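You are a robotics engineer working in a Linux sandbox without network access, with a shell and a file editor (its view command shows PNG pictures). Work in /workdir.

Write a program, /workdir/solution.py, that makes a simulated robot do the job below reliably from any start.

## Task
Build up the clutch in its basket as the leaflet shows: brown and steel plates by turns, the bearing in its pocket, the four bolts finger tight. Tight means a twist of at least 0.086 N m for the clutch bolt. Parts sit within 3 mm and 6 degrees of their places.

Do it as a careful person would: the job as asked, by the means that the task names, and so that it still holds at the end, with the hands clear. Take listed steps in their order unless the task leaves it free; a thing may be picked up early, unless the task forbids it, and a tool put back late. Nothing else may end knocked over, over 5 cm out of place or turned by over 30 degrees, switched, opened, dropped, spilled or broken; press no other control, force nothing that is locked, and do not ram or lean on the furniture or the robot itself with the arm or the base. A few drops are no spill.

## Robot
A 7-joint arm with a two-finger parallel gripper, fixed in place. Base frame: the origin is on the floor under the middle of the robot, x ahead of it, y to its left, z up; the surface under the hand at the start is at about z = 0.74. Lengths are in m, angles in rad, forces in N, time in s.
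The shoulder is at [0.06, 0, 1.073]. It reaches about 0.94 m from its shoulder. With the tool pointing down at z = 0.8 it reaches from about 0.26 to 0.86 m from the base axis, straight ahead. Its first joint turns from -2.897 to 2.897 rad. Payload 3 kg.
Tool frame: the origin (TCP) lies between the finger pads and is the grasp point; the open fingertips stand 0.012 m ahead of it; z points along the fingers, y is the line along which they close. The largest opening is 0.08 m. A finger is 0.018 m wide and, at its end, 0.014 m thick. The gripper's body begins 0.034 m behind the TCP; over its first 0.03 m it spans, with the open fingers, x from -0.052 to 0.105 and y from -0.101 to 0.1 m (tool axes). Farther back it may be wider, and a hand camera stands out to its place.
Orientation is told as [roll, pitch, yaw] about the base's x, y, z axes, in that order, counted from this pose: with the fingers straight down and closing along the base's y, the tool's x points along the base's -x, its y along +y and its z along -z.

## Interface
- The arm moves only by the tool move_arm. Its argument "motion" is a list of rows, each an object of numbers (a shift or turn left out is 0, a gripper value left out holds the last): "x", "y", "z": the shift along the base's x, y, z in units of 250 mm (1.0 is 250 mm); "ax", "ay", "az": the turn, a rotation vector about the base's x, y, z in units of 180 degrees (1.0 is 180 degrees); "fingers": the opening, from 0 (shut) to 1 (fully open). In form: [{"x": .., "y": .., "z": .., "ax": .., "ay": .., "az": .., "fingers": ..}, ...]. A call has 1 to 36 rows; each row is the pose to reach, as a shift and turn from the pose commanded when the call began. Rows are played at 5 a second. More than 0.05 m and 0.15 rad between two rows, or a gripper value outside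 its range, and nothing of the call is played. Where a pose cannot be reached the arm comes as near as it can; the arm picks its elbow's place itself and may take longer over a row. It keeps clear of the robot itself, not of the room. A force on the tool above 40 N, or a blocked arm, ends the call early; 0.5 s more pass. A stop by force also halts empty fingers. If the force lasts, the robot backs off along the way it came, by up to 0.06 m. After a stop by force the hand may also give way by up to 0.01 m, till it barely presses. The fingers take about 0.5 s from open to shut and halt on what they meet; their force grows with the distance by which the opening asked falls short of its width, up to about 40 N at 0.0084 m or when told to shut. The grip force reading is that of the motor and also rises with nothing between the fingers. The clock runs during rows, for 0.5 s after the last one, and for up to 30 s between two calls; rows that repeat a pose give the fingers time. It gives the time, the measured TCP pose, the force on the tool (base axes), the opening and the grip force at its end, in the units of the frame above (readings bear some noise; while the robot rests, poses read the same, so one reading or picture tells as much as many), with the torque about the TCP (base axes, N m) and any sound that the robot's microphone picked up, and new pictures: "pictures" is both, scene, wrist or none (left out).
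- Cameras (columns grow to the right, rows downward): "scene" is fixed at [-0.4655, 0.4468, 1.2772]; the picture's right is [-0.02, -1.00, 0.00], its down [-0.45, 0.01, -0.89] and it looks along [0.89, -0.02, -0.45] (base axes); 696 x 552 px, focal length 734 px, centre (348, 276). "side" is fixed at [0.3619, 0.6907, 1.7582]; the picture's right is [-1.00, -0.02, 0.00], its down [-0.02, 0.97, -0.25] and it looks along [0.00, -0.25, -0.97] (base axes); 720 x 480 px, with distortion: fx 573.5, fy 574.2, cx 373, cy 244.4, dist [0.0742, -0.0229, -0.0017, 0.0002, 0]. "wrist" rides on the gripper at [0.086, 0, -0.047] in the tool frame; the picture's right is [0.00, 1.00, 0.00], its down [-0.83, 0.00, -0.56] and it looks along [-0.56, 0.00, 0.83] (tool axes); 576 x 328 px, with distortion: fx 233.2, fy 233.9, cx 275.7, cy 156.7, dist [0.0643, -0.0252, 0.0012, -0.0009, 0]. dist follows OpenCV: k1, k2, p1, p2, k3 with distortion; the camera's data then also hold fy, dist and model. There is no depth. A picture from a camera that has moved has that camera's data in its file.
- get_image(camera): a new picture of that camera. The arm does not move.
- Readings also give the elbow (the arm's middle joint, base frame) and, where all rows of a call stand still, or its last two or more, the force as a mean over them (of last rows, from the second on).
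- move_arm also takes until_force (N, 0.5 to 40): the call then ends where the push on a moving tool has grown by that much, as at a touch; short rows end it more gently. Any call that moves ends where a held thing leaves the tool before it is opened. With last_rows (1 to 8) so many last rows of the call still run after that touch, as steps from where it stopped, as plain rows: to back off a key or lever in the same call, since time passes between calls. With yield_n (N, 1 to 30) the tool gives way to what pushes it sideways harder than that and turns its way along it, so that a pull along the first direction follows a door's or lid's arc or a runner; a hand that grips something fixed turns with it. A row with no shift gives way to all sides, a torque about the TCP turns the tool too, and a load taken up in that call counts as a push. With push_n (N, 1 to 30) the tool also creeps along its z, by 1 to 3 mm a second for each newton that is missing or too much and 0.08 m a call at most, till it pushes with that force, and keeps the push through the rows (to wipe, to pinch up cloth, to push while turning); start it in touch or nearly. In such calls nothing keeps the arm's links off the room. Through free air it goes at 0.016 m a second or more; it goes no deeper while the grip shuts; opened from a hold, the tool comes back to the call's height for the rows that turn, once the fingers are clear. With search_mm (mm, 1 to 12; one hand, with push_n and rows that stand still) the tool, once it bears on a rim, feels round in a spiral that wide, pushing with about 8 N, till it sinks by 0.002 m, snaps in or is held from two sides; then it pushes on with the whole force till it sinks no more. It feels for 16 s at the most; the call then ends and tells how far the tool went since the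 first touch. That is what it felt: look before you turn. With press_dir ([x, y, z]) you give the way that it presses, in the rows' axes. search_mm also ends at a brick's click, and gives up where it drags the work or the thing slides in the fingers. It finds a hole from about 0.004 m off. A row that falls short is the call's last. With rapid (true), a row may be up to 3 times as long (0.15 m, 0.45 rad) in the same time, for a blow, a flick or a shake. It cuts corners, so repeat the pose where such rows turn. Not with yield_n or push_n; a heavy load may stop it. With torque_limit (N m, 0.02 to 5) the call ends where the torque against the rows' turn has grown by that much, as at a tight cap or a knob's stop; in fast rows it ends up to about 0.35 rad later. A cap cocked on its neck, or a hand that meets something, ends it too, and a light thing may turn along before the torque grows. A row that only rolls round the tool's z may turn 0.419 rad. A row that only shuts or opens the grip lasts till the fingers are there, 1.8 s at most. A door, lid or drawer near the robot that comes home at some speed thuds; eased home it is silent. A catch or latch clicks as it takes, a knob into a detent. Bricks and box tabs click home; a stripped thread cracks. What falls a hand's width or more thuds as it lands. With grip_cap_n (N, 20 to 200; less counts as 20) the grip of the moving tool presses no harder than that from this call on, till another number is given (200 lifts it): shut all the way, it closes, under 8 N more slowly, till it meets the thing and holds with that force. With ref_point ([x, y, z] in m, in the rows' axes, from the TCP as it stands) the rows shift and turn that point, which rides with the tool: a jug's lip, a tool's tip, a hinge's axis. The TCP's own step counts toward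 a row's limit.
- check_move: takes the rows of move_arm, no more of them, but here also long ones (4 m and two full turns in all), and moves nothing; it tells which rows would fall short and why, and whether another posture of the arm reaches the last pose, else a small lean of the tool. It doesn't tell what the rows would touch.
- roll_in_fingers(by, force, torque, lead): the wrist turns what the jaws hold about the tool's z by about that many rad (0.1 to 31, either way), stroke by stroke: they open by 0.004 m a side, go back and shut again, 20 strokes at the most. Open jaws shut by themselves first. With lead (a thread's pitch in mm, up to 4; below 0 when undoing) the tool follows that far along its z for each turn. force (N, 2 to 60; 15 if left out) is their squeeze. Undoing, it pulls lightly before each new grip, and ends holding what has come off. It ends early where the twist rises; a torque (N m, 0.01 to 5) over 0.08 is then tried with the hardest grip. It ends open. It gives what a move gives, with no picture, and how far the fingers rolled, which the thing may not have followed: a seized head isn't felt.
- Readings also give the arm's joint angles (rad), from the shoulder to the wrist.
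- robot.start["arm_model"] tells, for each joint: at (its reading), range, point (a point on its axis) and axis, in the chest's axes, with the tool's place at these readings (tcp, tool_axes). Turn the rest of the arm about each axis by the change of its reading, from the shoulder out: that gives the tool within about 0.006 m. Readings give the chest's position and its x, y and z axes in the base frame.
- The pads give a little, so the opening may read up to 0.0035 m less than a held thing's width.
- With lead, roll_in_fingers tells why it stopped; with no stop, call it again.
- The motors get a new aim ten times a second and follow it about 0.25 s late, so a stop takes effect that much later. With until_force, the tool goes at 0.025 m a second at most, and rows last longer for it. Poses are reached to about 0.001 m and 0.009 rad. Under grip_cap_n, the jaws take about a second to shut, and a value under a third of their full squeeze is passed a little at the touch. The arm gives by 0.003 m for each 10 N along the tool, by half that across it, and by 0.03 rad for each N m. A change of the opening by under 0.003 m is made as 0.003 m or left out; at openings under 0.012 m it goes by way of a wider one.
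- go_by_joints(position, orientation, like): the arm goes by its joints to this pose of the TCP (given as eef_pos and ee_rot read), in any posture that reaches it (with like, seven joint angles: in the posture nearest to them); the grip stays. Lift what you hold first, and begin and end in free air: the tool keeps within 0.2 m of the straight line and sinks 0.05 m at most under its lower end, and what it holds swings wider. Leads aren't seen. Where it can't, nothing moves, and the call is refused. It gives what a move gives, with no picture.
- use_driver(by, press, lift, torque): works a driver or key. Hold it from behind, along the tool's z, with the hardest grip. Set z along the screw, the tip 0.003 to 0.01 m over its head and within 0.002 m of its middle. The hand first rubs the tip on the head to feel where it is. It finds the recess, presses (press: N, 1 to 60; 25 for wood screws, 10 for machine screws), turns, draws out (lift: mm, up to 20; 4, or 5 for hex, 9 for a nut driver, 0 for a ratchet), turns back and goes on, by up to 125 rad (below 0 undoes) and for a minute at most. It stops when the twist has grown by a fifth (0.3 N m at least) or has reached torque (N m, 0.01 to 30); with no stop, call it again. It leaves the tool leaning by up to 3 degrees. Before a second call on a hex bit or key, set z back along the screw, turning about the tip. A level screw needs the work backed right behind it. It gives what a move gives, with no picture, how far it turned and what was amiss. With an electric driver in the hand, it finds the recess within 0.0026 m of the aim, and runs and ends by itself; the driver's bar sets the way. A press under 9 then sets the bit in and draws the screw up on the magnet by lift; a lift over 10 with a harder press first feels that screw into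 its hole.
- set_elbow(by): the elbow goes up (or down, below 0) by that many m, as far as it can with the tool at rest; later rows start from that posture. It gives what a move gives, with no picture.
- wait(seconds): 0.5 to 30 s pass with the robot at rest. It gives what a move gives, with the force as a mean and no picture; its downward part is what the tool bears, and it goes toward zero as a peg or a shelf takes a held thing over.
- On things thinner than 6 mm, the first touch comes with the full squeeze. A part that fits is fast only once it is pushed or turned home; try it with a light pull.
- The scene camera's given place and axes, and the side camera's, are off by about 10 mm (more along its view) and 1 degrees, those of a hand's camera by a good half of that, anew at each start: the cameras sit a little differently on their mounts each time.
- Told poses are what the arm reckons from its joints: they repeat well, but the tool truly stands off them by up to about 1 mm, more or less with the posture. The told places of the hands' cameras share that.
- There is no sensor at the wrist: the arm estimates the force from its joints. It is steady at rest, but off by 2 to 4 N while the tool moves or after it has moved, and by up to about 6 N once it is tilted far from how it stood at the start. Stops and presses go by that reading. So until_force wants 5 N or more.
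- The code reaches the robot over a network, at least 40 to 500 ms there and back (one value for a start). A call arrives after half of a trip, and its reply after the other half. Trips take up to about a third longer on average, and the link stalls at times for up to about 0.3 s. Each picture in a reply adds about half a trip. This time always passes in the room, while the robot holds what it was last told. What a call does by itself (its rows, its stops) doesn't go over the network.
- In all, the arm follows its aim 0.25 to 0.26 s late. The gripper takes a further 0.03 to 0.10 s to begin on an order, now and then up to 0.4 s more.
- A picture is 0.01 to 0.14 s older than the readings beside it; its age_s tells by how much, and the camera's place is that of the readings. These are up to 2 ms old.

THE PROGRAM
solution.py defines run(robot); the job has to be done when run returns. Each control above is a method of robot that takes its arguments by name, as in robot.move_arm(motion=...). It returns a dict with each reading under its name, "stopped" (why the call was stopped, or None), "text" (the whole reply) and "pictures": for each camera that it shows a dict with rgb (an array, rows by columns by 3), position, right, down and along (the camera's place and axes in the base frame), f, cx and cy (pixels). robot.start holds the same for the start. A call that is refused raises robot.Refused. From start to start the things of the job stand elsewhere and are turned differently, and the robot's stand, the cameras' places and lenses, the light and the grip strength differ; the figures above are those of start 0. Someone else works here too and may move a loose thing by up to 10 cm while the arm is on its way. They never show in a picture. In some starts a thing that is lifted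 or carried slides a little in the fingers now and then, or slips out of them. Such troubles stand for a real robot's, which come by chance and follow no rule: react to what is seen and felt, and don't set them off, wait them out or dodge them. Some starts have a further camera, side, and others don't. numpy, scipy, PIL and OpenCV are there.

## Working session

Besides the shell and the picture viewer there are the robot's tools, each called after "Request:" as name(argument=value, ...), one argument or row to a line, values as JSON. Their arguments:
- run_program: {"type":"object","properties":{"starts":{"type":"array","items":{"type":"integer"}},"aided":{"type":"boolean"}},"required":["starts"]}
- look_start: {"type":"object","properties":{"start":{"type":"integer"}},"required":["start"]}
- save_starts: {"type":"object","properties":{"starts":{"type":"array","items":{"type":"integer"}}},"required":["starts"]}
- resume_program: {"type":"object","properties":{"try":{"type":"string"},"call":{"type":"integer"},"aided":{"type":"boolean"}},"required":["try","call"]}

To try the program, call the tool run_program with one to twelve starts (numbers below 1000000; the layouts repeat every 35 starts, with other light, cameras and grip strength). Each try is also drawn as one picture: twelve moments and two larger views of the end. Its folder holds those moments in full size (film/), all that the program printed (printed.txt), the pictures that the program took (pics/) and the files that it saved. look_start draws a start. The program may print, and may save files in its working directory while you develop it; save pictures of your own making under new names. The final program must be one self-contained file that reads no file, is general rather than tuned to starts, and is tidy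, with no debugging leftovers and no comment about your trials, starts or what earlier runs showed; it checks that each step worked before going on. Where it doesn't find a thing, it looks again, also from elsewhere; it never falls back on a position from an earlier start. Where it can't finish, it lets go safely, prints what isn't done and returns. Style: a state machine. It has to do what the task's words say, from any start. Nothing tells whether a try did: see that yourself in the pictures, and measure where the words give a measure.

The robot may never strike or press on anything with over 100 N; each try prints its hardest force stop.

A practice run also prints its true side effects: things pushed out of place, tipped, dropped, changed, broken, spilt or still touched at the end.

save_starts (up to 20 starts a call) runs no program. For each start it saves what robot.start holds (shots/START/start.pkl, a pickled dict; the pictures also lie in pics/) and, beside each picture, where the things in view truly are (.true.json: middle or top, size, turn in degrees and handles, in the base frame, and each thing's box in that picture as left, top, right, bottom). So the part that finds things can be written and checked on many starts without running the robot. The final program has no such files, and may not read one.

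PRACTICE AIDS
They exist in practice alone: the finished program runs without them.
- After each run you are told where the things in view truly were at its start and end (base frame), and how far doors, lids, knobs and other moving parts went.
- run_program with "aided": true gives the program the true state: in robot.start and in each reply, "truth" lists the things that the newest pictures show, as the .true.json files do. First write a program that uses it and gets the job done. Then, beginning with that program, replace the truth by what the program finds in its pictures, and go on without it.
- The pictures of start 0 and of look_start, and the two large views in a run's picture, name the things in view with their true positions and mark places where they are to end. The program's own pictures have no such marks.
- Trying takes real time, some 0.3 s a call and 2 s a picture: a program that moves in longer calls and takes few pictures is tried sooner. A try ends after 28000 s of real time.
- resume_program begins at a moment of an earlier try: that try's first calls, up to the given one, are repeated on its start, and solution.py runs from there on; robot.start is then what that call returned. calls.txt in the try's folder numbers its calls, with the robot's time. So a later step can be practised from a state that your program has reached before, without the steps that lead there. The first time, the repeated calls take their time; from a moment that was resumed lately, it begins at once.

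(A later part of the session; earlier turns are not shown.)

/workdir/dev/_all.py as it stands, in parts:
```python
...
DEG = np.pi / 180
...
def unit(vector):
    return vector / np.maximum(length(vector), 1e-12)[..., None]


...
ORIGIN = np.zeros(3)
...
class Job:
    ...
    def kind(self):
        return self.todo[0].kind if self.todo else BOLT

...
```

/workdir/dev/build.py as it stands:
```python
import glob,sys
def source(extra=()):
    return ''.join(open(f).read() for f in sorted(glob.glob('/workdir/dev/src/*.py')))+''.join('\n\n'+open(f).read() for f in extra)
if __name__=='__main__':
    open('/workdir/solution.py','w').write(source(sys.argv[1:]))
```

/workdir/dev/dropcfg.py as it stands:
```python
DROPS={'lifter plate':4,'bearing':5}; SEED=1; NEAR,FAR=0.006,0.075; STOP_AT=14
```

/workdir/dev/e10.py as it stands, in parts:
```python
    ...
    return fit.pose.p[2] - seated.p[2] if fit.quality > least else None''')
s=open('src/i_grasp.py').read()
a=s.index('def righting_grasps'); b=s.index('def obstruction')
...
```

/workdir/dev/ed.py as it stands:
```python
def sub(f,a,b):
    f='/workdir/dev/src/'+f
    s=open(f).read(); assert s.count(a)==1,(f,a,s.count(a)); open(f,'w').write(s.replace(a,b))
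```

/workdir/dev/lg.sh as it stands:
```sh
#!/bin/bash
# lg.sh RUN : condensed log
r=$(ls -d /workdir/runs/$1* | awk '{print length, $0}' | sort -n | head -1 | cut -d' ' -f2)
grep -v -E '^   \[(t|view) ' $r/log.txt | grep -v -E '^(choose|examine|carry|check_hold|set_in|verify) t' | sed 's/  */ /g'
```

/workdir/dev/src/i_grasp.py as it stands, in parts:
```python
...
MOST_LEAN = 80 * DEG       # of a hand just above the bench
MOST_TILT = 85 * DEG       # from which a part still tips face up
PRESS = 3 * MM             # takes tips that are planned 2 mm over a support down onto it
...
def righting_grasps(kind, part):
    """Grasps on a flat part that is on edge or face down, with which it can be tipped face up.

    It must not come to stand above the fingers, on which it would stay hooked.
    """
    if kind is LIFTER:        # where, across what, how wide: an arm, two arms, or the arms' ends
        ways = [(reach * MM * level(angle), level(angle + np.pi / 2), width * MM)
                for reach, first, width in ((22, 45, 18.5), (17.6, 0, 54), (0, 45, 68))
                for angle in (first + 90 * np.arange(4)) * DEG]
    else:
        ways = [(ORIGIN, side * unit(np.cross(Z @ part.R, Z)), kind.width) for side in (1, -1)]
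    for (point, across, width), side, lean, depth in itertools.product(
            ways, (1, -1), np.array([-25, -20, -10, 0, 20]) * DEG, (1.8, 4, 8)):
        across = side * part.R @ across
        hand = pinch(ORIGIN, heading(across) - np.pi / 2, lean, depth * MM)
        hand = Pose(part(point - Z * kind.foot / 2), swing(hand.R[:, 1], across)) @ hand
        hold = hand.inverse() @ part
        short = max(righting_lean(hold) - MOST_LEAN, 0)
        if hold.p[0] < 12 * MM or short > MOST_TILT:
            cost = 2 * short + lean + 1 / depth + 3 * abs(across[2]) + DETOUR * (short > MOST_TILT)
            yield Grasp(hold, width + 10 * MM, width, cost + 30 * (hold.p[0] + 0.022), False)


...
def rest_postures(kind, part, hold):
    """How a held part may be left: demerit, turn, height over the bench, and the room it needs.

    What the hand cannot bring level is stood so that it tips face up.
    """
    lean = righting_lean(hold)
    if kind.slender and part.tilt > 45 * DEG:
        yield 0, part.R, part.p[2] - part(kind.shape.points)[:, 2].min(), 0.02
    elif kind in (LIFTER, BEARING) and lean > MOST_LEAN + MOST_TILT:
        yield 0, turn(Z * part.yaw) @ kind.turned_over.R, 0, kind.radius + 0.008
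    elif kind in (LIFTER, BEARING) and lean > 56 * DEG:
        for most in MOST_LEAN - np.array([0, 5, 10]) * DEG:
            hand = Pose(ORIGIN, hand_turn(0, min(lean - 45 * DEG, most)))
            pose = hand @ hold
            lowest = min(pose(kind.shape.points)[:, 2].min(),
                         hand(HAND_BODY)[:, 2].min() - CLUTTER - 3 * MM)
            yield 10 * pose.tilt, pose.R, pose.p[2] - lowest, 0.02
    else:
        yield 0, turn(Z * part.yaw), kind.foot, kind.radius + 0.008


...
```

```bash
cd /workdir/dev; cat > e1.py <<'EOF'
from ed import sub
sub('i_grasp.py','MOST_TILT = 85 * DEG       # from which a part still tips face up','MOST_TILT = 81 * DEG       # from which a part still tips face up')
sub('i_grasp.py','''            yield 10 * pose.tilt, pose.R, pose.p[2] - lowest, 0.02
''','''            if pose.tilt < MOST_TILT or most == MOST_LEAN:
                yield 10 * pose.tilt, pose.R, pose.p[2] - lowest, 0.02
''')
sub('i_grasp.py','''        ways = [(ORIGIN, side * unit(np.cross(Z @ part.R, Z)), kind.width) for side in (1, -1)]
''','''        ways = [(ORIGIN, unit(np.cross(Z @ part.R, Z)), kind.width)]
''')
EOF
python3 e1.py; python3 build.py log.py; cat S.py | head -30; timeout 560 python3 u4.py
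```

```text
from common import *
import build
open('/workdir/dev/_all.py','w').write(build.source())
from _all import *
np.set_printoptions(suppress=True,linewidth=170,precision=2)
NOM=Pose([.086,0,-.0479],np.array([[0,1,0],[-.827,0,-.5622],[-.5622,0,.827]]).T)
def mkview(p,mount): return View(p,Pose(p['p'],p['R']),p['w'],mount)
def draw(view,items,k=3,size=None,gain=1.0,centre=None):
    im=np.clip(up(view.rgb,k)*gain,0,255).astype(np.uint8); allp=[]
    for n,(shape,pose) in enumerate(items):
        _,px,nr,b=seen_outline(view,shape,pose); allp.append(px)
        for q,m in zip(px,nr):
            c=(q+.5)*k-.5; t=np.array([m[1],-m[0]])*1.5
            cv2.line(im,tuple(((c-t)*16).astype(int)),tuple(((c+t)*16).astype(int)),[(255,255,0),(0,255,255),(255,0,255)][n%3],1,cv2.LINE_AA,4)
    if size:
        a=allp[0] if len(allp[0]) else view.project(items[0][1].p)[None]; c=((a.min(0)+a.max(0))/2 if centre is None else view.project(centre))*k
        im=cv2.getRectSubPix(im,(size,size),(float(round(c[0]))+.5,float(round(c[1]))+.5))
    return im
lifter 16 [-93  30   8] t11 4.73 own 1.40 final False twist -10 lean 9 r 617 yaw 1 room 54 ob 0.23 tips 7.7 RL -20 x 3 | put [-159.  -90.    6.] tilt 0 low 0 lean 20 tw 47 0s
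lifter 16 [-102  128    8] t168 5.77 own 2.20 final False twist 27 lean 25 r 613 yaw 45 room 64 ob 0.04 tips 3.4 RL 143 x -12 | put [-165.  159.   57.] tilt 63 low 30 lean 80 tw -98 1s
lifter 19 [-112   62    9] t166 5.67 own 2.13 final False twist 18 lean 25 r 536 yaw 40 room 64 ob 0.00 tips 5.7 RL 140 x -12 | put [-66. 126.  57.] tilt 61 low 30 lean 80 tw 123 1s
lifter 19 [-7 20 75] t47 0.50 own 0.35 final True twist -9 lean 39 r 649 yaw -1 room 54 ob 0.00 tips 56.8 RL -9 x -0 0s
bearin 19 [-19 -11  84] t180 0.06 own 0.00 final True twist 46 lean 1 r 623 yaw 59 room 34 ob 0.00 tips 83.7 RL 0 x -0 0s
lifter 20 [-20  15  73] t37 1.64 own 1.55 final True twist 13 lean 9 r 556 yaw 33 room 78 ob 0.00 tips 64.4 RL 29 x -5 0s
lifter 20 [-19  18  61] t19 0.67 own 0.50 final True twist 123 lean 18 r 565 yaw 145 room 78 ob 0.00 tips 53.0 RL 0 x -0 0s
lifter 21 [-109  130    7] t168 9.43 own 2.90 final False twist -40 lean 27 r 522 yaw -35 room 28 ob 3.38 tips 3.0 RL 146 x -12 | put [-27. 138.  41.] tilt 76 low 6 lean 70 tw 132 1s
lifter 21 [-43 139   1] t180 7.08 own 3.88 final False twist -68 lean 20 r 604 yaw -66 room 78 ob 0.00 tips 0.9 RL 159 x 7 | put [-147.  156.   77.] tilt 80 low 42 lean 80 tw -78 0s
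lifter 21 [-110    3    9] t164 14.30 own 3.43 final False twist -24 lean 22 r 530 yaw -33 room 28 ob 7.75 tips 7.7 RL 147 x -11 | put [-84. 144.  42.] tilt 78 low 8 lean 70 tw 41 1s
lifter 21 [-98  99   1] t180 7.02 own 3.39 final False twist -32 lean 20 r 535 yaw -32 room 64 ob 0.00 tips 2.0 RL 159 x -9 | put [-171.  153.   60.] tilt 80 low 32 lean 80 tw -77 0s
lifter 21 [-3 12 79] t0 0.12 own 0.00 final True twist 14 lean 0 r 650 yaw 5 room 54 ob 0.00 tips 79.5 RL 0 x -0 0s
lifter 22 [-127   52   10] t167 11.34 own 7.18 final False twist 31 lean 15 r 466 yaw 61 room 64 ob 0.64 tips 1.7 RL 164 x -12 | put [-63. 126.   0.] tilt 180 low 0 lean 16 tw -50 0s
lifter 22 [ -7 -14  79] t19 0.57 own 0.50 final True twist 23 lean 19 r 569 yaw 41 room 78 ob 0.00 tips 74.4 RL 0 x -0 0s
lifter 22 [-51  80   9] t168 9.84 own 6.62 final False twist -85 lean 25 r 562 yaw -55 room 64 ob 0.00 tips 2.1 RL 166 x -10 | put [ 54. 129.   0.] tilt 180 low 0 lean 14 tw 157 0s
029_start22 [ -60. -100.   12.] not measured
lifter 25 [-140   69    4] t178 6.44 own 3.22 final False twist -79 lean 25 r 504 yaw -71 room 64 ob 0.00 tips 0.7 RL 155 x -8 | put [-69. 126.  54.] tilt 81 low 26 lean 75 tw 123 1s
lifter 28 [-116   63    8] t167 13.92 own 3.05 final False twist 10 lean 22 r 559 yaw 17 room 28 ob 7.31 tips 4.1 RL 150 x -14 | put [-78. 129.  40.] tilt 80 low 5 lean 70 tw 123 1s
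lifter 28 [ 0 79 26] t90 3.89 own 0.65 final False twist -87 lean 25 r 699 yaw -81 room 64 ob 0.00 tips 36.6 RL 64 x 10 | put [-81. 135.  23.] tilt 45 low 0 lean 20 tw 48 1s
lifter 29 [-12   4  80] t9 0.63 own 0.50 final True twist 115 lean 9 r 684 yaw 119 room 78 ob 0.00 tips 72.6 RL 0 x -0 0s
lifter 30 [-11  -3  80] t0 0.16 own 0.00 final True twist -5 lean 0 r 618 yaw -1 room 54 ob 0.00 tips 79.3 RL 0 x -0 0s
lifter 30 [-6 -1 80] t0 0.45 own 0.35 final True twist 26 lean 10 r 622 yaw 30 room 54 ob 0.00 tips 79.4 RL -9 x -0 0s
bearin 30 [-20 -13  83] t0 0.08 own 0.00 final True twist 52 lean 1 r 609 yaw 54 room 34 ob 0.00 tips 83.9 RL 0 x -0 0s
```

```bash
cd /workdir; ls runs | tail -40 | tr '\n' ' '; echo; ls runs/032*; head -20 runs/032*/calls.txt; tail -5 runs/032*/calls.txt; cat runs/032*/printed.txt | head -30; du -sh runs; df -h /workdir | tail -1
```

```text
027_start44 027_start47 027_start53 027_start59 027_start62 027_start68 028_start70 028_start72 028_start73 028_start75 028_start76 028_start77 028_start78 028_start80 028_start81 028_start83 028_start84 028_start85 029_start16 029_start17 029_start19 029_start20 029_start21 029_start22 029_start23 029_start25 029_start26 029_start28 029_start29 029_start30 030_start16 030_start17 030_start26 030_start31 030_start32 030_start34 031_start17 031_start31 031_start34 032_start22 
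calls.txt
film
film.png
log.pkl
log.txt
pics
printed.txt
solution.py
1 4.8 s move_arm
2 5.2 s get_image
3 10.0 s move_arm
4 10.4 s get_image
5 15.1 s move_arm
6 15.5 s get_image
7 18.3 s move_arm
8 18.7 s get_image
9 23.2 s move_arm
10 23.6 s get_image
11 26.4 s move_arm
12 26.8 s get_image
13 31.2 s move_arm
14 31.6 s get_image
15 32.4 s check_move
16 36.1 s move_arm
17 36.5 s get_image
18 37.2 s check_move
19 40.3 s move_arm
20 40.7 s get_image
640 1251.1 s move_arm
641 1251.6 s check_move
642 1253.9 s move_arm
643 1254.3 s get_image
644 1257.7 s move_arm
lifted 17 [-46. 121.  27.] tilt 180 thought [-45. 120.  28.] 180
down 18 [-148. -103.   98.] tilt 80 thought [-148. -104.   98.] 80
lifted 24 [-179. -103.   27.] tilt 180 thought [-180. -103.   28.] 180
down 25 [-65. 127.  97.] tilt 75 thought [-65. 127.  99.] 75
lifted 31 [-18. 103.  27.] tilt 180 thought [-19. 103.  28.] 180
down 32 [-68. 142.  54.] tilt 75 thought [-68. 143.  56.] 75
opened 33 [-104.  158.    2.] tilt 0 thought [-68. 143.  56.] 75
left 34 [-104.  158.    2.] tilt 0 thought [-68. 142.  71.] 75
The clutch is built up and its bolts are tight. (t 1258)
2.5G	runs
/dev/vda        252G  4.1G   78G   5% /
```

```bash
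cd /workdir/dev; cp -r src src_033; echo "DROPS={'lifter plate':3,'bearing':2,'spring':2,'bolt':2}; SEED=2; NEAR,FAR=0.02,0.25; STOP_AT=99" > dropcfg.py; python3 build.py log.py dropcfg.py drop.py; python3 -c "
import ast;ast.parse(open('/workdir/solution.py').read())"
```

```text
(no output)
```

Request:
run_program(
  starts=[16,17,19,20,21,22,23,25],
  aided=true,
)

```text
start 16: the program ran to its end; ended at 2389 s after 1353 calls; force stops 1, the hardest at 40 N; side effects: none; picture: runs/033_start16/film.png
truly, at the start (base frame, m): friction plate middle [0.387, 0.448, 0.752], turned -45.0 degrees; steel plate middle [0.531, 0.271, 0.751], turned -48.0 degrees; friction plate middle [0.237, 0.614, 0.752], turned -45.0 degrees; steel plate middle [0.632, 0.373, 0.751], turned -50.0 degrees; friction plate middle [0.325, 0.7, 0.752], turned -45.0 degrees; steel plate middle [0.719, 0.453, 0.751], turned -44.0 degrees; friction plate middle [0.419, 0.794, 0.752], turned -45.0 degrees; pressure plate middle [0.565, 0.661, 0.749], turned -52.0 degrees; clutch spring middle [0.341, 0.593, 0.752], turned -148.0 degrees; clutch spring middle [0.378, 0.563, 0.752], turned 19.0 degrees; clutch spring middle [0.654, 0.608, 0.752], turned -132.0 degrees; clutch spring middle [0.409, 0.598, 0.752], turned 122.0 degrees; lifter plate middle [0.292, 0.51, 0.753], turned -48.0 degrees; release bearing middle [0.499, 0.38, 0.745], turned 62.0 degrees; clutch bolt middle [0.503, 0.44, 0.748], turned 174.0 degrees; clutch bolt middle [0.572, 0.524, 0.748], turned -179.0 degrees
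truly, at the end (base frame, m): friction plate middle [0.491, 0.552, 0.767], turned 45.0 degrees; steel plate middle [0.491, 0.552, 0.77], turned -45.0 degrees; friction plate middle [0.492, 0.553, 0.772], turned -45.0 degrees; steel plate middle [0.491, 0.552, 0.775], turned -45.0 degrees; friction plate middle [0.492, 0.552, 0.777], turned -45.0 degrees; steel plate middle [0.492, 0.552, 0.78], turned 135.0 degrees; friction plate middle [0.491, 0.552, 0.782], turned -136.0 degrees; pressure plate middle [0.491, 0.552, 0.793], turned -135.0 degrees; clutch spring middle [0.491, 0.578, 0.801], turned -105.0 degrees; clutch spring middle [0.466, 0.552, 0.801], turned 1.0 degrees; clutch spring middle [0.516, 0.553, 0.801], turned -106.0 degrees; clutch spring middle [0.491, 0.527, 0.801], turned 86.0 degrees; lifter plate middle [0.491, 0.552, 0.816], turned -45.0 degrees; release bearing middle [0.491, 0.552, 0.82], turned -148.0 degrees; clutch bolt middle [0.491, 0.527, 0.818], turned 18.0 degrees; clutch bolt middle [0.491, 0.577, 0.818], turned -55.0 degrees
Setback: dropped for a test (t 483)
Setback: dropped for a test (t 510)
Setback: the spring does not sit in its place (t 528)
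Setback: dropped for a test (t 749)
Setback: the lifter plate does not sit in its place (t 768)
Setback: dropped for a test (t 815)
Setback: the lifter plate does not sit in its place (t 831)
Setback: dropped for a test (t 880)
Setback: the lifter plate does not sit in its place (t 899)
Setback: the fingers did not get a proper hold of the lifter plate (t 945)
Setback: dropped for a test (t 1058)
Setback: the bearing does not sit in its place (t 1078)
Setback: dropped for a test (t 1130)
Setback: the bearing does not sit in its place (t 1149)
Setback: dropped for a test (t 1274)
Setback: dropped for a test (t 1392)
Setback: the arm was stopped on its way: stopped in row 15: the held thing left the tool (t 1478)
The clutch is built up and its bolts are tight. (t 2389)

start 17: the program ran to its end; ended at 3650 s after 1748 calls; force stops 1, the hardest at 40 N; side effects: none; picture: runs/033_start17/film.png
truly, at the start (base frame, m): friction plate middle [0.235, 0.365, 0.752], turned -37.0 degrees; steel plate middle [0.373, 0.215, 0.747], turned -38.0 degrees; friction plate middle [0.09, 0.535, 0.752], turned -45.0 degrees; steel plate middle [0.499, 0.313, 0.751], turned -43.0 degrees; friction plate middle [0.184, 0.629, 0.752], turned -45.0 degrees; steel plate middle [0.615, 0.418, 0.749], turned -44.0 degrees; friction plate middle [0.278, 0.723, 0.752], turned -45.0 degrees; pressure plate middle [0.467, 0.594, 0.749], turned -47.0 degrees; clutch spring middle [0.376, 0.616, 0.752], turned -70.0 degrees; clutch spring middle [0.232, 0.507, 0.752], turned -138.0 degrees; clutch spring middle [0.399, 0.708, 0.752], turned -45.0 degrees; clutch spring middle [0.425, 0.675, 0.752], turned -55.0 degrees; lifter plate middle [0.15, 0.445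, 0.752], turned -57.0 degrees; release bearing middle [0.335, 0.323, 0.745], turned -107.0 degrees; clutch bolt middle [0.36, 0.384, 0.748], turned 55.0 degrees; clutch bolt middle [0.409, 0.418, 0.748], turned 96.0 degrees
truly, at the end (base frame, m): friction plate middle [0.35, 0.482, 0.767], turned -45.0 degrees; steel plate middle [0.35, 0.481, 0.77], turned 45.0 degrees; friction plate middle [0.35, 0.481, 0.772], turned -45.0 degrees; steel plate middle [0.35, 0.481, 0.775], turned -45.0 degrees; friction plate middle [0.35, 0.482, 0.777], turned -45.0 degrees; steel plate middle [0.351, 0.481, 0.78], turned 0.0 degrees; friction plate middle [0.349, 0.481, 0.782], turned -45.0 degrees; pressure plate middle [0.35, 0.481, 0.793], turned 45.0 degrees; clutch spring middle [0.324, 0.481, 0.801], turned -68.0 degrees; clutch spring middle [0.35, 0.456, 0.801], turned 125.0 degrees; clutch spring middle [0.349, 0.507, 0.801], turned -36.0 degrees; clutch spring middle [0.374, 0.481, 0.801], turned -25.0 degrees; lifter plate middle [0.349, 0.481, 0.816], turned -135.0 degrees; release bearing middle [0.349, 0.481, 0.82], turned -37.0 degrees; clutch bolt middle [0.35, 0.457, 0.818], turned -96.0 degrees; clutch bolt middle [0.35, 0.507, 0.818], turned -38.0 degrees
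Setback: dropped for a test (t 556)
Setback: the spring does not sit in its place (t 578)
Setback: the fingers missed the spring (t 632)
Setback: dropped for a test (t 738)
Setback: the spring does not sit in its place (t 761)
Setback: dropped for a test (t 1036)
Setback: the lifter plate does not sit in its place (t 1056)
Setback: dropped for a test (t 1190)
Setback: the lifter plate does not sit in its place (t 1211)
Setback: the lifter plate is not where it was (t 1320)
Setback: dropped for a test (t 1416)
Setback: the lifter plate does not sit in its place (t 1438)
Setback: dropped for a test (t 1535)
Setback: the bearing does not sit in its place (t 1557)
Setback: dropped for a test (t 1704)
Setback: dropped for a test (t 1814)
Setback: the bolt is not where it was (t 2139)
Setback: the fingers missed the bolt (t 2204)
Setback: no bolt is in sight (t 2660)
Setback: the hand was stopped on its way up: stopped in row 4: the held thing left the tool (t 2720)
Setback: the hand was stopped on its way up: stopped in row 4: the held thing left the tool (t 2780)
Setback: the hand was stopped on its way up: stopped in row 4: the held thing left the tool (t 2835)
Setback: the hand was stopped on its way up: stopped in row 4: the held thing left the tool (t 2900)
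Setback: the hand was stopped on its way up: stopped in row 3: the held thing left the tool (t 2961)
Setback: the hand was stopped on its way up: stopped in row 4: the held thing left the tool (t 3025)
Setback: the hand was stopped on its way up: stopped in row 4: the held thing left the tool (t 3087)
Setback: the hand was stopped on its way up: stopped in row 4: the held thing left the tool (t 3146)
Setback: the bolt cannot be reached (t 3173)
The clutch is built up and its bolts are tight. (t 3650)

start 19: the program ran to its end; ended at 2915 s after 1497 calls; force stops 0; side effects: none; picture: runs/033_start19/film.png
truly, at the start (base frame, m): friction plate middle [0.543, 0.136, 0.752], turned -85.0 degrees; steel plate middle [0.549, -0.08, 0.751], turned -88.0 degrees; friction plate middle [0.536, 0.352, 0.752], turned -92.0 degrees; steel plate middle [0.67, -0.079, 0.751], turned -87.0 degrees; friction plate middle [0.675, 0.365, 0.752], turned -90.0 degrees; steel plate middle [0.844, -0.102, 0.747], turned -104.0 degrees; friction plate middle [0.81, 0.362, 0.752], turned -91.0 degrees; pressure plate middle [0.841, 0.111, 0.749], turned 152.0 degrees; clutch spring middle [0.803, 0.223, 0.752], turned 51.0 degrees; clutch spring middle [0.818, 0.012, 0.752], turned 61.0 degrees; clutch spring middle [0.729, 0.243, 0.752], turned 27.0 degrees; clutch spring middle [0.883, 0.227, 0.752], turned -145.0 degrees; lifter plate middle [0.545, 0.251, 0.753], turned -88.0 degrees; release bearing middle [0.494, 0.027, 0.745], turned 69.0 degrees; clutch bolt middle [0.551, 0.035, 0.748], turned -14.0 degrees; clutch bolt middle [0.692, 0.065, 0.748], turned 174.0 degrees
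truly, at the end (base frame, m): friction plate middle [0.688, 0.143, 0.767], turned 0.0 degrees; steel plate middle [0.688, 0.143, 0.77], turned -90.0 degrees; friction plate middle [0.688, 0.144, 0.772], turned -90.0 degrees; steel plate middle [0.688, 0.144, 0.775], turned -90.0 degrees; friction plate middle [0.688, 0.143, 0.777], turned -90.0 degrees; steel plate middle [0.688, 0.143, 0.78], turned -180.0 degrees; friction plate middle [0.687, 0.143, 0.782], turned -89.0 degrees; pressure plate middle [0.688, 0.143, 0.793], turned -90.0 degrees; clutch spring middle [0.706, 0.126, 0.801], turned -55.0 degrees; clutch spring middle [0.705, 0.16, 0.801], turned 91.0 degrees; clutch spring middle [0.67, 0.125, 0.801], turned -46.0 degrees; clutch spring middle [0.67, 0.161, 0.801], turned 109.0 degrees; lifter plate middle [0.687, 0.143, 0.816], turned 180.0 degrees; release bearing middle [0.687, 0.144, 0.82], turned 58.0 degrees; clutch bolt middle [0.67, 0.125, 0.818], turned -68.0 degrees; clutch bolt middle [0.706, 0.161, 0.818], turned 50.0 degrees
Setback: dropped for a test (t 609)
Setback: the spring does not sit in its place (t 630)
Setback: dropped for a test (t 686)
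Setback: the spring does not sit in its place (t 707)
Setback: dropped for a test (t 1101)
Setback: the lifter plate does not sit in its place (t 1122)
Setback: dropped for a test (t 1177)
Setback: the lifter plate does not sit in its place (t 1196)
Setback: dropped for a test (t 1255)
Setback: the lifter plate does not sit in its place (t 1276)
Setback: dropped for a test (t 1440)
Setback: the bearing does not sit in its place (t 1463)
Setback: dropped for a test (t 1580)
Setback: the bearing does not sit in its place (t 1602)
Setback: dropped for a test (t 1837)
Setback: dropped for a test (t 1935)
Setback: the bolt is not where it was (t 2160)
The clutch is built up and its bolts are tight. (t 2915)

start 20: the program ran to its end; ended at 2439 s after 1535 calls; force stops 0; side effects: none; picture: runs/033_start20/film.png
truly, at the start (base frame, m): friction plate middle [0.189, 0.412, 0.75], turned -45.0 degrees; steel plate middle [0.391, 0.207, 0.748], turned -45.0 degrees; friction plate middle [0.054, 0.571, 0.752], turned -45.0 degrees; steel plate middle [0.461, 0.308, 0.751], turned -40.0 degrees; friction plate middle [0.199, 0.629, 0.748], turned -49.0 degrees; steel plate middle [0.591, 0.436, 0.747], turned -47.0 degrees; friction plate middle [0.252, 0.762, 0.752], turned -51.0 degrees; pressure plate middle [0.415, 0.588, 0.749], turned -73.0 degrees; clutch spring middle [0.063, 0.456, 0.752], turned 147.0 degrees; clutch spring middle [0.452, 0.444, 0.752], turned -153.0 degrees; clutch spring middle [0.321, 0.683, 0.752], turned -136.0 degrees; clutch spring middle [0.286, 0.599, 0.752], turned 147.0 degrees; lifter plate middle [0.13, 0.489, 0.753], turned -45.0 degrees; release bearing middle [0.27, 0.35, 0.745], turned -169.0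 degrees; clutch bolt middle [0.32, 0.369, 0.748], turned -42.0 degrees; clutch bolt middle [0.392, 0.425, 0.755], turned -45.0 degrees
truly, at the end (base frame, m): friction plate middle [0.314, 0.517, 0.772], turned -45.0 degrees; steel plate middle [0.314, 0.517, 0.775], turned -45.0 degrees; friction plate middle [0.314, 0.517, 0.767], turned -45.0 degrees; steel plate middle [0.315, 0.517, 0.77], turned 46.0 degrees; friction plate middle [0.314, 0.517, 0.782], turned -90.0 degrees; steel plate middle [0.314, 0.517, 0.78], turned 45.0 degrees; friction plate middle [0.314, 0.517, 0.777], turned -45.0 degrees; pressure plate middle [0.314, 0.518, 0.793], turned -135.0 degrees; clutch spring middle [0.339, 0.517, 0.801], turned 78.0 degrees; clutch spring middle [0.315, 0.543, 0.801], turned 177.0 degrees; clutch spring middle [0.29, 0.517, 0.801], turned -151.0 degrees; clutch spring middle [0.315, 0.492, 0.801], turned 177.0 degrees; lifter plate middle [0.314, 0.517, 0.816], turned -45.0 degrees; release bearing middle [0.314, 0.517, 0.82], turned -134.0 degrees; clutch bolt middle [0.29, 0.517, 0.818], turned -29.0 degrees; clutch bolt middle [0.315, 0.492, 0.818], turned 146.0 degrees
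Setback: dropped for a test (t 432)
Setback: the spring does not sit in its place (t 449)
Setback: dropped for a test (t 498)
Setback: the spring does not sit in its place (t 514)
Setback: the spring is not where it was (t 628)
Setback: dropped for a test (t 845)
Setback: the lifter plate does not sit in its place (t 862)
Setback: dropped for a test (t 908)
Setback: the lifter plate does not sit in its place (t 923)
Setback: dropped for a test (t 968)
Setback: the lifter plate does not sit in its place (t 985)
Setback: dropped for a test (t 1175)
Setback: the bearing does not sit in its place (t 1192)
Setback: dropped for a test (t 1281)
Setback: the bearing does not sit in its place (t 1299)
Setback: dropped for a test (t 1431)
Setback: the bolt does not sit in its place (t 1449)
Setback: the bolt cannot be reached (t 1468)
Setback: dropped for a test (t 1588)
Setback: the bolt is not under the hand (t 1635)
The clutch is built up and its bolts are tight. (t 2438)

start 21: the program ran to its end; ended at 2930 s after 1756 calls; force stops 0; side effects: cl bolt0 on the floor; picture: runs/033_start21/film.png
truly, at the start (base frame, m): friction plate middle [0.494, 0.275, 0.752], turned -49.0 degrees; steel plate middle [0.663, 0.081, 0.747], turned -43.0 degrees; friction plate middle [0.337, 0.429, 0.752], turned -45.0 degrees; steel plate middle [0.747, 0.201, 0.751], turned -39.0 degrees; friction plate middle [0.425, 0.51, 0.752], turned -45.0 degrees; steel plate middle [0.854, 0.306, 0.749], turned -44.0 degrees; friction plate middle [0.525, 0.617, 0.752], turned -45.0 degrees; pressure plate middle [0.704, 0.458, 0.749], turned -43.0 degrees; clutch spring middle [0.616, 0.513, 0.752], turned -2.0 degrees; clutch spring middle [0.538, 0.49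, 0.752], turned -48.0 degrees; clutch spring middle [0.613, 0.575, 0.752], turned -62.0 degrees; clutch spring middle [0.488, 0.402, 0.752], turned 98.0 degrees; lifter plate middle [0.403, 0.338, 0.753], turned -46.0 degrees; release bearing middle [0.595, 0.158, 0.745], turned -38.0 degrees; clutch bolt middle [0.555, 0.188, 0.748], turned 97.0 degrees; clutch bolt middle [0.652, 0.211, 0.748], turned -135.0 degrees
truly, at the end (base frame, m): friction plate middle [0.597, 0.376, 0.772], turned -45.0 degrees; steel plate middle [0.597, 0.376, 0.78], turned -45.0 degrees; friction plate middle [0.597, 0.376, 0.767], turned -135.0 degrees; steel plate middle [0.597, 0.376, 0.77], turned -136.0 degrees; friction plate middle [0.597, 0.376, 0.777], turned -135.0 degrees; steel plate middle [0.597, 0.376, 0.775], turned -178.0 degrees; friction plate middle [0.597, 0.376, 0.783], turned -135.0 degrees; pressure plate middle [0.597, 0.375, 0.794], turned 135.0 degrees; clutch spring middle [0.622, 0.376, 0.801], turned -61.0 degrees; clutch spring middle [0.597, 0.4, 0.801], turned -63.0 degrees; clutch spring middle [0.573, 0.375, 0.801], turned -77.0 degrees; clutch spring middle [0.597, 0.35, 0.801], turned -10.0 degrees; lifter plate middle [0.597, 0.375, 0.816], turned -45.0 degrees; release bearing middle [0.597, 0.376, 0.82], turned 143.0 degrees; clutch bolt middle [0.364, 0.299, 0.008], turned 34.0 degrees; clutch bolt middle [0.573, 0.375, 0.819], turned 164.0 degrees
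Setback: the arm was stopped on its way: stopped in row 3: the held thing left the tool (t 196)
Setback: the hand was stopped on its way up: stopped in row 4: the held thing left the tool (t 517)
Setback: dropped for a test (t 646)
Setback: the spring does not sit in its place (t 663)
Setback: dropped for a test (t 707)
Setback: the spring does not sit in its place (t 725)
Setback: the arm was stopped on its way: stopped in row 4: the held thing left the tool (t 911)
Setback: dropped for a test (t 1125)
Setback: the lifter plate does not sit in its place (t 1140)
Setback: the lifter plate cannot be reached (t 1251)
Setback: dropped for a test (t 1387)
Setback: the lifter plate does not sit in its place (t 1402)
Setback: dropped for a test (t 1454)
Setback: the lifter plate does not sit in its place (t 1471)
Setback: dropped for a test (t 1546)
Setback: the bearing does not sit in its place (t 1564)
Setback: dropped for a test (t 1613)
Setback: the bearing does not sit in its place (t 1628)
Setback: dropped for a test (t 1767)
Setback: dropped for a test (t 1886)
Setback: the bolt cannot be reached (t 1908)
Setback: no bolt is in sight (t 2371)
Setback: the fingers missed the bolt (t 2416)
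Setback: no bolt is in sight (t 2458)
Setback: the hand was stopped on its way up: stopped in row 3: the held thing left the tool (t 2513)
Setback: the bolt is not under the hand (t 2555)
Setback: no bolt is in sight (t 2596)
Setback: the bolt cannot be reached (t 2620)
Setback: no bolt is in sight (t 2685)
Setback: the hand was stopped on its way up: stopped in row 4: the held thing left the tool (t 2738)
Setback: the hand was stopped on its way up: stopped in row 4: the held thing left the tool (t 2790)
Setback: the bolt cannot be reached (t 2814)
Setback: no bolt is in sight (t 2878)
Setback: the hand was stopped on its way up: stopped in row 3: the held thing left the tool (t 2928)
Not done: (t 2930)

start 22: the program ran to its end; ended at 3197 s after 1562 calls; force stops 0; side effects: none; picture: runs/033_start22/film.png
truly, at the start (base frame, m): friction plate middle [0.203, 0.398, 0.752], turned -49.0 degrees; steel plate middle [0.387, 0.233, 0.751], turned -46.0 degrees; friction plate middle [0.042, 0.551, 0.751], turned -45.0 degrees; steel plate middle [0.462, 0.335, 0.751], turned -44.0 degrees; friction plate middle [0.136, 0.653, 0.752], turned -46.0 degrees; steel plate middle [0.569, 0.453, 0.75], turned -41.0 degrees; friction plate middle [0.243, 0.759, 0.752], turned -45.0 degrees; pressure plate middle [0.345, 0.639, 0.749], turned -107.0 degrees; clutch spring middle [0.087, 0.454, 0.752], turned -114.0 degrees; clutch spring middle [0.346, 0.32, 0.752], turned -179.0 degrees; clutch spring middle [0.413, 0.569, 0.752], turned 150.0 degrees; clutch spring middle [0.154, 0.55, 0.752], turned -69.0 degrees; lifter plate middle [0.13, 0.491, 0.753], turned -48.0 degrees; release bearing middle [0.286, 0.274, 0.745], turned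 138.0 degrees; clutch bolt middle [0.324, 0.396, 0.748], turned 163.0 degrees; clutch bolt middle [0.358, 0.451, 0.748], turned 101.0 degrees
truly, at the end (base frame, m): friction plate middle [0.315, 0.517, 0.767], turned -45.0 degrees; steel plate middle [0.315, 0.517, 0.77], turned 45.0 degrees; friction plate middle [0.315, 0.517, 0.777], turned -45.0 degrees; steel plate middle [0.315, 0.517, 0.775], turned -45.0 degrees; friction plate middle [0.315, 0.517, 0.772], turned -46.0 degrees; steel plate middle [0.315, 0.517, 0.78], turned -46.0 degrees; friction plate middle [0.315, 0.517, 0.783], turned -45.0 degrees; pressure plate middle [0.315, 0.517, 0.794], turned 135.0 degrees; clutch spring middle [0.289, 0.517, 0.801], turned -174.0 degrees; clutch spring middle [0.339, 0.517, 0.801], turned -163.0 degrees; clutch spring middle [0.315, 0.542, 0.801], turned 89.0 degrees; clutch spring middle [0.314, 0.492, 0.801], turned -84.0 degrees; lifter plate middle [0.314, 0.517, 0.816], turned -45.0 degrees; release bearing middle [0.314, 0.517, 0.82], turned -146.0 degrees; clutch bolt middle [0.08, 0.611, 0.749], turned -126.0 degrees; clutch bolt middle [0.315, 0.542, 0.819], turned -16.0 degrees
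Setback: dropped for a test (t 542)
Setback: the spring does not sit in its place (t 564)
Setback: dropped for a test (t 618)
Setback: the spring does not sit in its place (t 640)
Setback: the spring is not where it was (t 848)
Setback: dropped for a test (t 949)
Setback: the lifter plate does not sit in its place (t 972)
Setback: dropped for a test (t 1098)
Setback: the lifter plate does not sit in its place (t 1121)
Setback: dropped for a test (t 1250)
Setback: the lifter plate does not sit in its place (t 1269)
Setback: dropped for a test (t 1373)
Setback: the bearing does not sit in its place (t 1392)
Setback: dropped for a test (t 1449)
Setback: the bearing does not sit in its place (t 1470)
Setback: dropped for a test (t 1647)
Setback: dropped for a test (t 1790)
Setback: the bolt cannot be reached (t 1821)
Setback: the bolt is not where it was (t 2488)
Setback: the bolt is not where it was (t 2530)
Setback: the bolt is not where it was (t 2604)
Setback: no bolt is in sight (t 2664)
Setback: the fingers missed the bolt (t 2727)
Setback: no bolt is in sight (t 2785)
Setback: the hand was stopped on its way up: stopped in row 4: the held thing left the tool (t 2850)
Setback: the hand was stopped on its way up: stopped in row 4: the held thing left the tool (t 2908)
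Setback: the hand was stopped on its way up: stopped in row 4: the held thing left the tool (t 2964)
Setback: the hand was stopped on its way up: stopped in row 4: the held thing left the tool (t 3024)
Setback: the hand was stopped on its way up: stopped in row 4: the held thing left the tool (t 3085)
Setback: the bolt cannot be reached (t 3113)
Setback: no bolt is in sight (t 3188)
Not done: (t 3197)

start 23: the program ran to its end; ended at 1014 s after 713 calls; force stops 0; side effects: none; picture: runs/033_start23/film.png
truly, at the start (base frame, m): friction plate middle [0.325, 0.298, 0.752], turned -52.0 degrees; steel plate middle [0.483, 0.149, 0.751], turned -42.0 degrees; friction plate middle [0.166, 0.468, 0.752], turned -46.0 degrees; steel plate middle [0.566, 0.235, 0.751], turned -48.0 degrees; friction plate middle [0.255, 0.559, 0.752], turned -45.0 degrees; steel plate middle [0.686, 0.371, 0.748], turned -26.0 degrees; friction plate middle [0.398, 0.615, 0.748], turned -48.0 degrees; pressure plate middle [0.557, 0.5, 0.749], turned -44.0 degrees; clutch spring middle [0.464, 0.55, 0.752], turned -101.0 degrees; clutch spring middle [0.446, 0.226, 0.752], turned 44.0 degrees; clutch spring middle [0.332, 0.498, 0.752], turned -175.0 degrees; clutch spring middle [0.434, 0.528, 0.752], turned 53.0 degrees; lifter plate middle [0.207, 0.352, 0.749], turned -40.0 degrees; release bearing middle [0.373, 0.19, 0.745], turned -132.0 degrees; clutch bolt middle [0.417, 0.265, 0.748], turned 108.0 degrees; clutch bolt middle [0.449, 0.346, 0.749], turned -36.0 degrees
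truly, at the end (base frame, m): friction plate middle [0.421, 0.411, 0.767], turned 45.0 degrees; steel plate middle [0.421, 0.411, 0.77], turned -45.0 degrees; friction plate middle [0.421, 0.412, 0.773], turned -45.0 degrees; steel plate middle [0.421, 0.411, 0.775], turned -45.0 degrees; friction plate middle [0.421, 0.412, 0.778], turned -45.0 degrees; steel plate middle [0.75, 0.391, 0.741], turned -23.0 degrees; friction plate middle [0.398, 0.615, 0.748], turned -48.0 degrees; pressure plate middle [0.557, 0.5, 0.749], turned -44.0 degrees; clutch spring middle [0.464, 0.55, 0.752], turned -101.0 degrees; clutch spring middle [0.446, 0.226, 0.752], turned 44.0 degrees; clutch spring middle [0.332, 0.498, 0.752], turned -175.0 degrees; clutch spring middle [0.434, 0.528, 0.752], turned 53.0 degrees; lifter plate middle [0.207, 0.352, 0.749], turned -40.0 degrees; release bearing middle [0.373, 0.19, 0.745], turned -132.0 degrees; clutch bolt middle [0.417, 0.265, 0.748], turned 108.0 degrees; clutch bolt middle [0.449, 0.346, 0.749], turned -36.0 degrees
Setback: the steel plate cannot be reached (t 261)
Setback: no steel plate is in sight (t 288)
Setback: the steel plate cannot be reached (t 370)
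Setback: no steel plate is in sight (t 415)
Setback: the steel plate cannot be reached (t 501)
Setback: no steel plate is in sight (t 546)
Setback: the steel plate cannot be reached (t 631)
Setback: no steel plate is in sight (t 676)
Setback: the steel plate cannot be reached (t 760)
Setback: no steel plate is in sight (t 806)
Setback: the steel plate cannot be reached (t 891)
Setback: the steel plate cannot be reached (t 950)
Setback: the steel plate cannot be reached (t 1011)
Not done: (t 1014)

start 25: the program ran to its end; ended at 2908 s after 1706 calls; force stops 0; side effects: none; picture: runs/033_start25/film.png
truly, at the start (base frame, m): friction plate middle [0.423, 0.342, 0.752], turned -45.0 degrees; steel plate middle [0.58, 0.17, 0.751], turned -45.0 degrees; friction plate middle [0.271, 0.498, 0.752], turned -47.0 degrees; steel plate middle [0.67, 0.27, 0.751], turned -45.0 degrees; friction plate middle [0.362, 0.597, 0.752], turned -47.0 degrees; steel plate middle [0.8, 0.364, 0.747], turned -43.0 degrees; friction plate middle [0.455, 0.688, 0.752], turned -45.0 degrees; pressure plate middle [0.605, 0.554, 0.749], turned 48.0 degrees; clutch spring middle [0.468, 0.574, 0.752], turned -79.0 degrees; clutch spring middle [0.396, 0.507, 0.752], turned 50.0 degrees; clutch spring middle [0.639, 0.481, 0.752], turned -179.0 degrees; clutch spring middle [0.526, 0.637, 0.752], turned -159.0 degrees; lifter plate middle [0.344, 0.42, 0.753], turned -46.0 degrees; release bearing middle [0.473, 0.259, 0.745], turned -11.0 degrees; clutch bolt middle [0.542, 0.254, 0.748], turned -77.0 degrees; clutch bolt middle [0.589, 0.367, 0.748], turned 57.0 degrees
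truly, at the end (base frame, m): friction plate middle [0.526, 0.446, 0.767], turned -45.0 degrees; steel plate middle [0.527, 0.446, 0.77], turned -135.0 degrees; friction plate middle [0.527, 0.446, 0.772], turned -134.0 degrees; steel plate middle [0.527, 0.447, 0.775], turned -134.0 degrees; friction plate middle [0.527, 0.447, 0.777], turned -135.0 degrees; steel plate middle [0.527, 0.447, 0.78], turned -180.0 degrees; friction plate middle [0.527, 0.446, 0.783], turned -135.0 degrees; pressure plate middle [0.527, 0.446, 0.794], turned -135.0 degrees; clutch spring middle [0.527, 0.422, 0.801], turned -80.0 degrees; clutch spring middle [0.527, 0.471, 0.801], turned -77.0 degrees; clutch spring middle [0.552, 0.445, 0.801], turned -178.0 degrees; clutch spring middle [0.502, 0.447, 0.801], turned -175.0 degrees; lifter plate middle [0.527, 0.447, 0.816], turned 135.0 degrees; release bearing middle [0.527, 0.447, 0.82], turned -68.0 degrees; clutch bolt middle [0.51, 0.298, 0.751], turned -24.0 degrees; clutch bolt middle [0.527, 0.471, 0.819], turned 150.0 degrees
Setback: dropped for a test (t 471)
Setback: the spring does not sit in its place (t 488)
Setback: dropped for a test (t 535)
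Setback: the spring does not sit in its place (t 552)
Setback: dropped for a test (t 837)
Setback: the lifter plate does not sit in its place (t 856)
Setback: dropped for a test (t 959)
Setback: the lifter plate does not sit in its place (t 976)
Setback: dropped for a test (t 1083)
Setback: the lifter plate does not sit in its place (t 1100)
Setback: dropped for a test (t 1267)
Setback: the bearing does not sit in its place (t 1286)
Setback: dropped for a test (t 1382)
Setback: the bearing does not sit in its place (t 1397)
Setback: dropped for a test (t 1480)
Setback: dropped for a test (t 1596)
Setback: the bolt is not where it was (t 1806)
Setback: the arm was stopped on its way: stopped in row 21: the held thing left the tool (t 1864)
Setback: the fingers did not get a proper hold of the bolt (t 1922)
Setback: no bolt is in sight (t 2315)
Setback: the hand was stopped on its way up: stopped in row 4: the held thing left the tool (t 2362)
Setback: the fingers missed the bolt (t 2408)
Setback: no bolt is in sight (t 2451)
Setback: the hand was stopped on its way up: stopped in row 4: the held thing left the tool (t 2509)
Setback: the bolt cannot be reached (t 2533)
Setback: no bolt is in sight (t 2596)
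Setback: the hand was stopped on its way up: stopped in row 4: the held thing left the tool (t 2652)
Setback: the fingers missed the bolt (t 2701)
Setback: the bolt is not under the hand (t 2761)
Setback: no bolt is in sight (t 2803)
Setback: the hand was stopped on its way up: stopped in row 3: the held thing left the tool (t 2861)
Setback: the bolt cannot be reached (t 2882)
Not done: (t 2908)
```

```bash
cd /workdir/dev; cat ctx.sh; ./lg.sh 033_start23 | awk '/^plan t 2[3-9]|^plan t 3/{on=1} on' | head -60 | cut -c1-170
```

```text
#!/bin/bash
# ctx.sh RUN PATTERN BEFORE AFTER [NTH] : log around a match
L=/workdir/runs/$1/log.txt
n=$(grep -n "$2" $L | sed -n "${5:-1}p" | cut -d: -f1)
sed -n "$((n-$3)),$((n+$4))p" $L | grep -v '\[view' | sed "s/  */ /g; s/real [0-9]* //; s/{'stops so far[^}]*}//; s/; the commanded pose.*//; s/ (the readings are.*//" | cut -c1-170
plan t 261
Setback: the steel plate cannot be reached
recover t 261
survey t 266
 measure steel plate q 0.45 at [159.63 -33.13 4.9 ] tilt 0.3
 measure steel plate q 0.88 at [ 219.11 -246.58 2.15] tilt 0.0
Setback: no steel plate is in sight
recover t 288
search_basket t 293
 stray steel plate q 0.35 n 167 at [-17.85 -5.5 33.87] tilt 83.7
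 TRUTH search_basket steel plate [ 0. -0. 30.] tilt 0
 TRUTH search_basket steel plate [ 0. -0. 35.] tilt 0
survey t 312
 measure steel plate q 0.81 at [ 218.98 -246.87 2.38] tilt 0.1
 measure steel plate q 0.40 at [159.93 -33.06 4.71] tilt 0.4
 measure steel plate q 0.81 at [ 218.99 -246.88 2.36] tilt 0.1
 measure steel plate q 0.86 at [ 219.22 -246.74 2.18] tilt 0.2
 TRUTH examine steel plate [ 0. -0. 30.] tilt 0
 TRUTH examine steel plate [ 0. -0. 35.] tilt 0
plan t 370
Setback: the steel plate cannot be reached
recover t 370
survey t 374
 measure steel plate q 0.40 at [159.65 -32.78 4.3 ] tilt 0.8
 measure steel plate q 0.08 at [207.2 129.59 12.04] tilt 0.1
Setback: no steel plate is in sight
recover t 415
search_basket t 421
 stray steel plate q 0.36 n 188 at [ 5.74 -5.52 39.54] tilt 21.1
 TRUTH search_basket steel plate [ 0. -0. 30.] tilt 0
 TRUTH search_basket steel plate [ 0. -0. 35.] tilt 0
survey t 440
 measure steel plate q 0.81 at [ 219.1 -246.74 2.33] tilt 0.0
 measure steel plate q 0.41 at [159.85 -33.04 4.78] tilt 0.2
 measure steel plate q 0.81 at [ 219. -246.71 2.49] tilt 0.1
 measure steel plate q 0.86 at [ 219.43 -246.45 2.1 ] tilt 0.1
 TRUTH examine steel plate [ 0. -0. 30.] tilt 0
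 TRUTH examine steel plate [ 0. -0. 35.] tilt 0
plan t 501
Setback: the steel plate cannot be reached
recover t 501
survey t 505
 measure steel plate q 0.43 at [159.98 -33.05 5.02] tilt 0.3
 measure steel plate q 0.08 at [207.03 130.06 12.21] tilt 0.1
Setback: no steel plate is in sight
recover t 546
search_basket t 552
 stray steel plate q 0.33 n 166 at [ 5.72 -8.83 36.84] tilt 24.5
 TRUTH search_basket steel plate [ 0. -0. 30.] tilt 0
 TRUTH search_basket steel plate [ 0. -0. 35.] tilt 0
survey t 571
 measure steel plate q 0.82 at [ 219.1 -246.91 2.28] tilt 0.0
 measure steel plate q 0.40 at [159.94 -33.02 4.54] tilt 0.4
 measure steel plate q 0.81 at [ 219.19 -246.87 2.15] tilt 0.3
 measure steel plate q 0.09 at [-209.49 261.44 1.42] tilt 0.2
 measure steel plate q 0.85 at [ 219.44 -246.47 1.73] tilt 0.3
 TRUTH examine steel plate [ 0. -0. 30.] tilt 0
 TRUTH examine steel plate [ 0. -0. 35.] tilt 0
plan t 631
Setback: the steel plate cannot be reached
```

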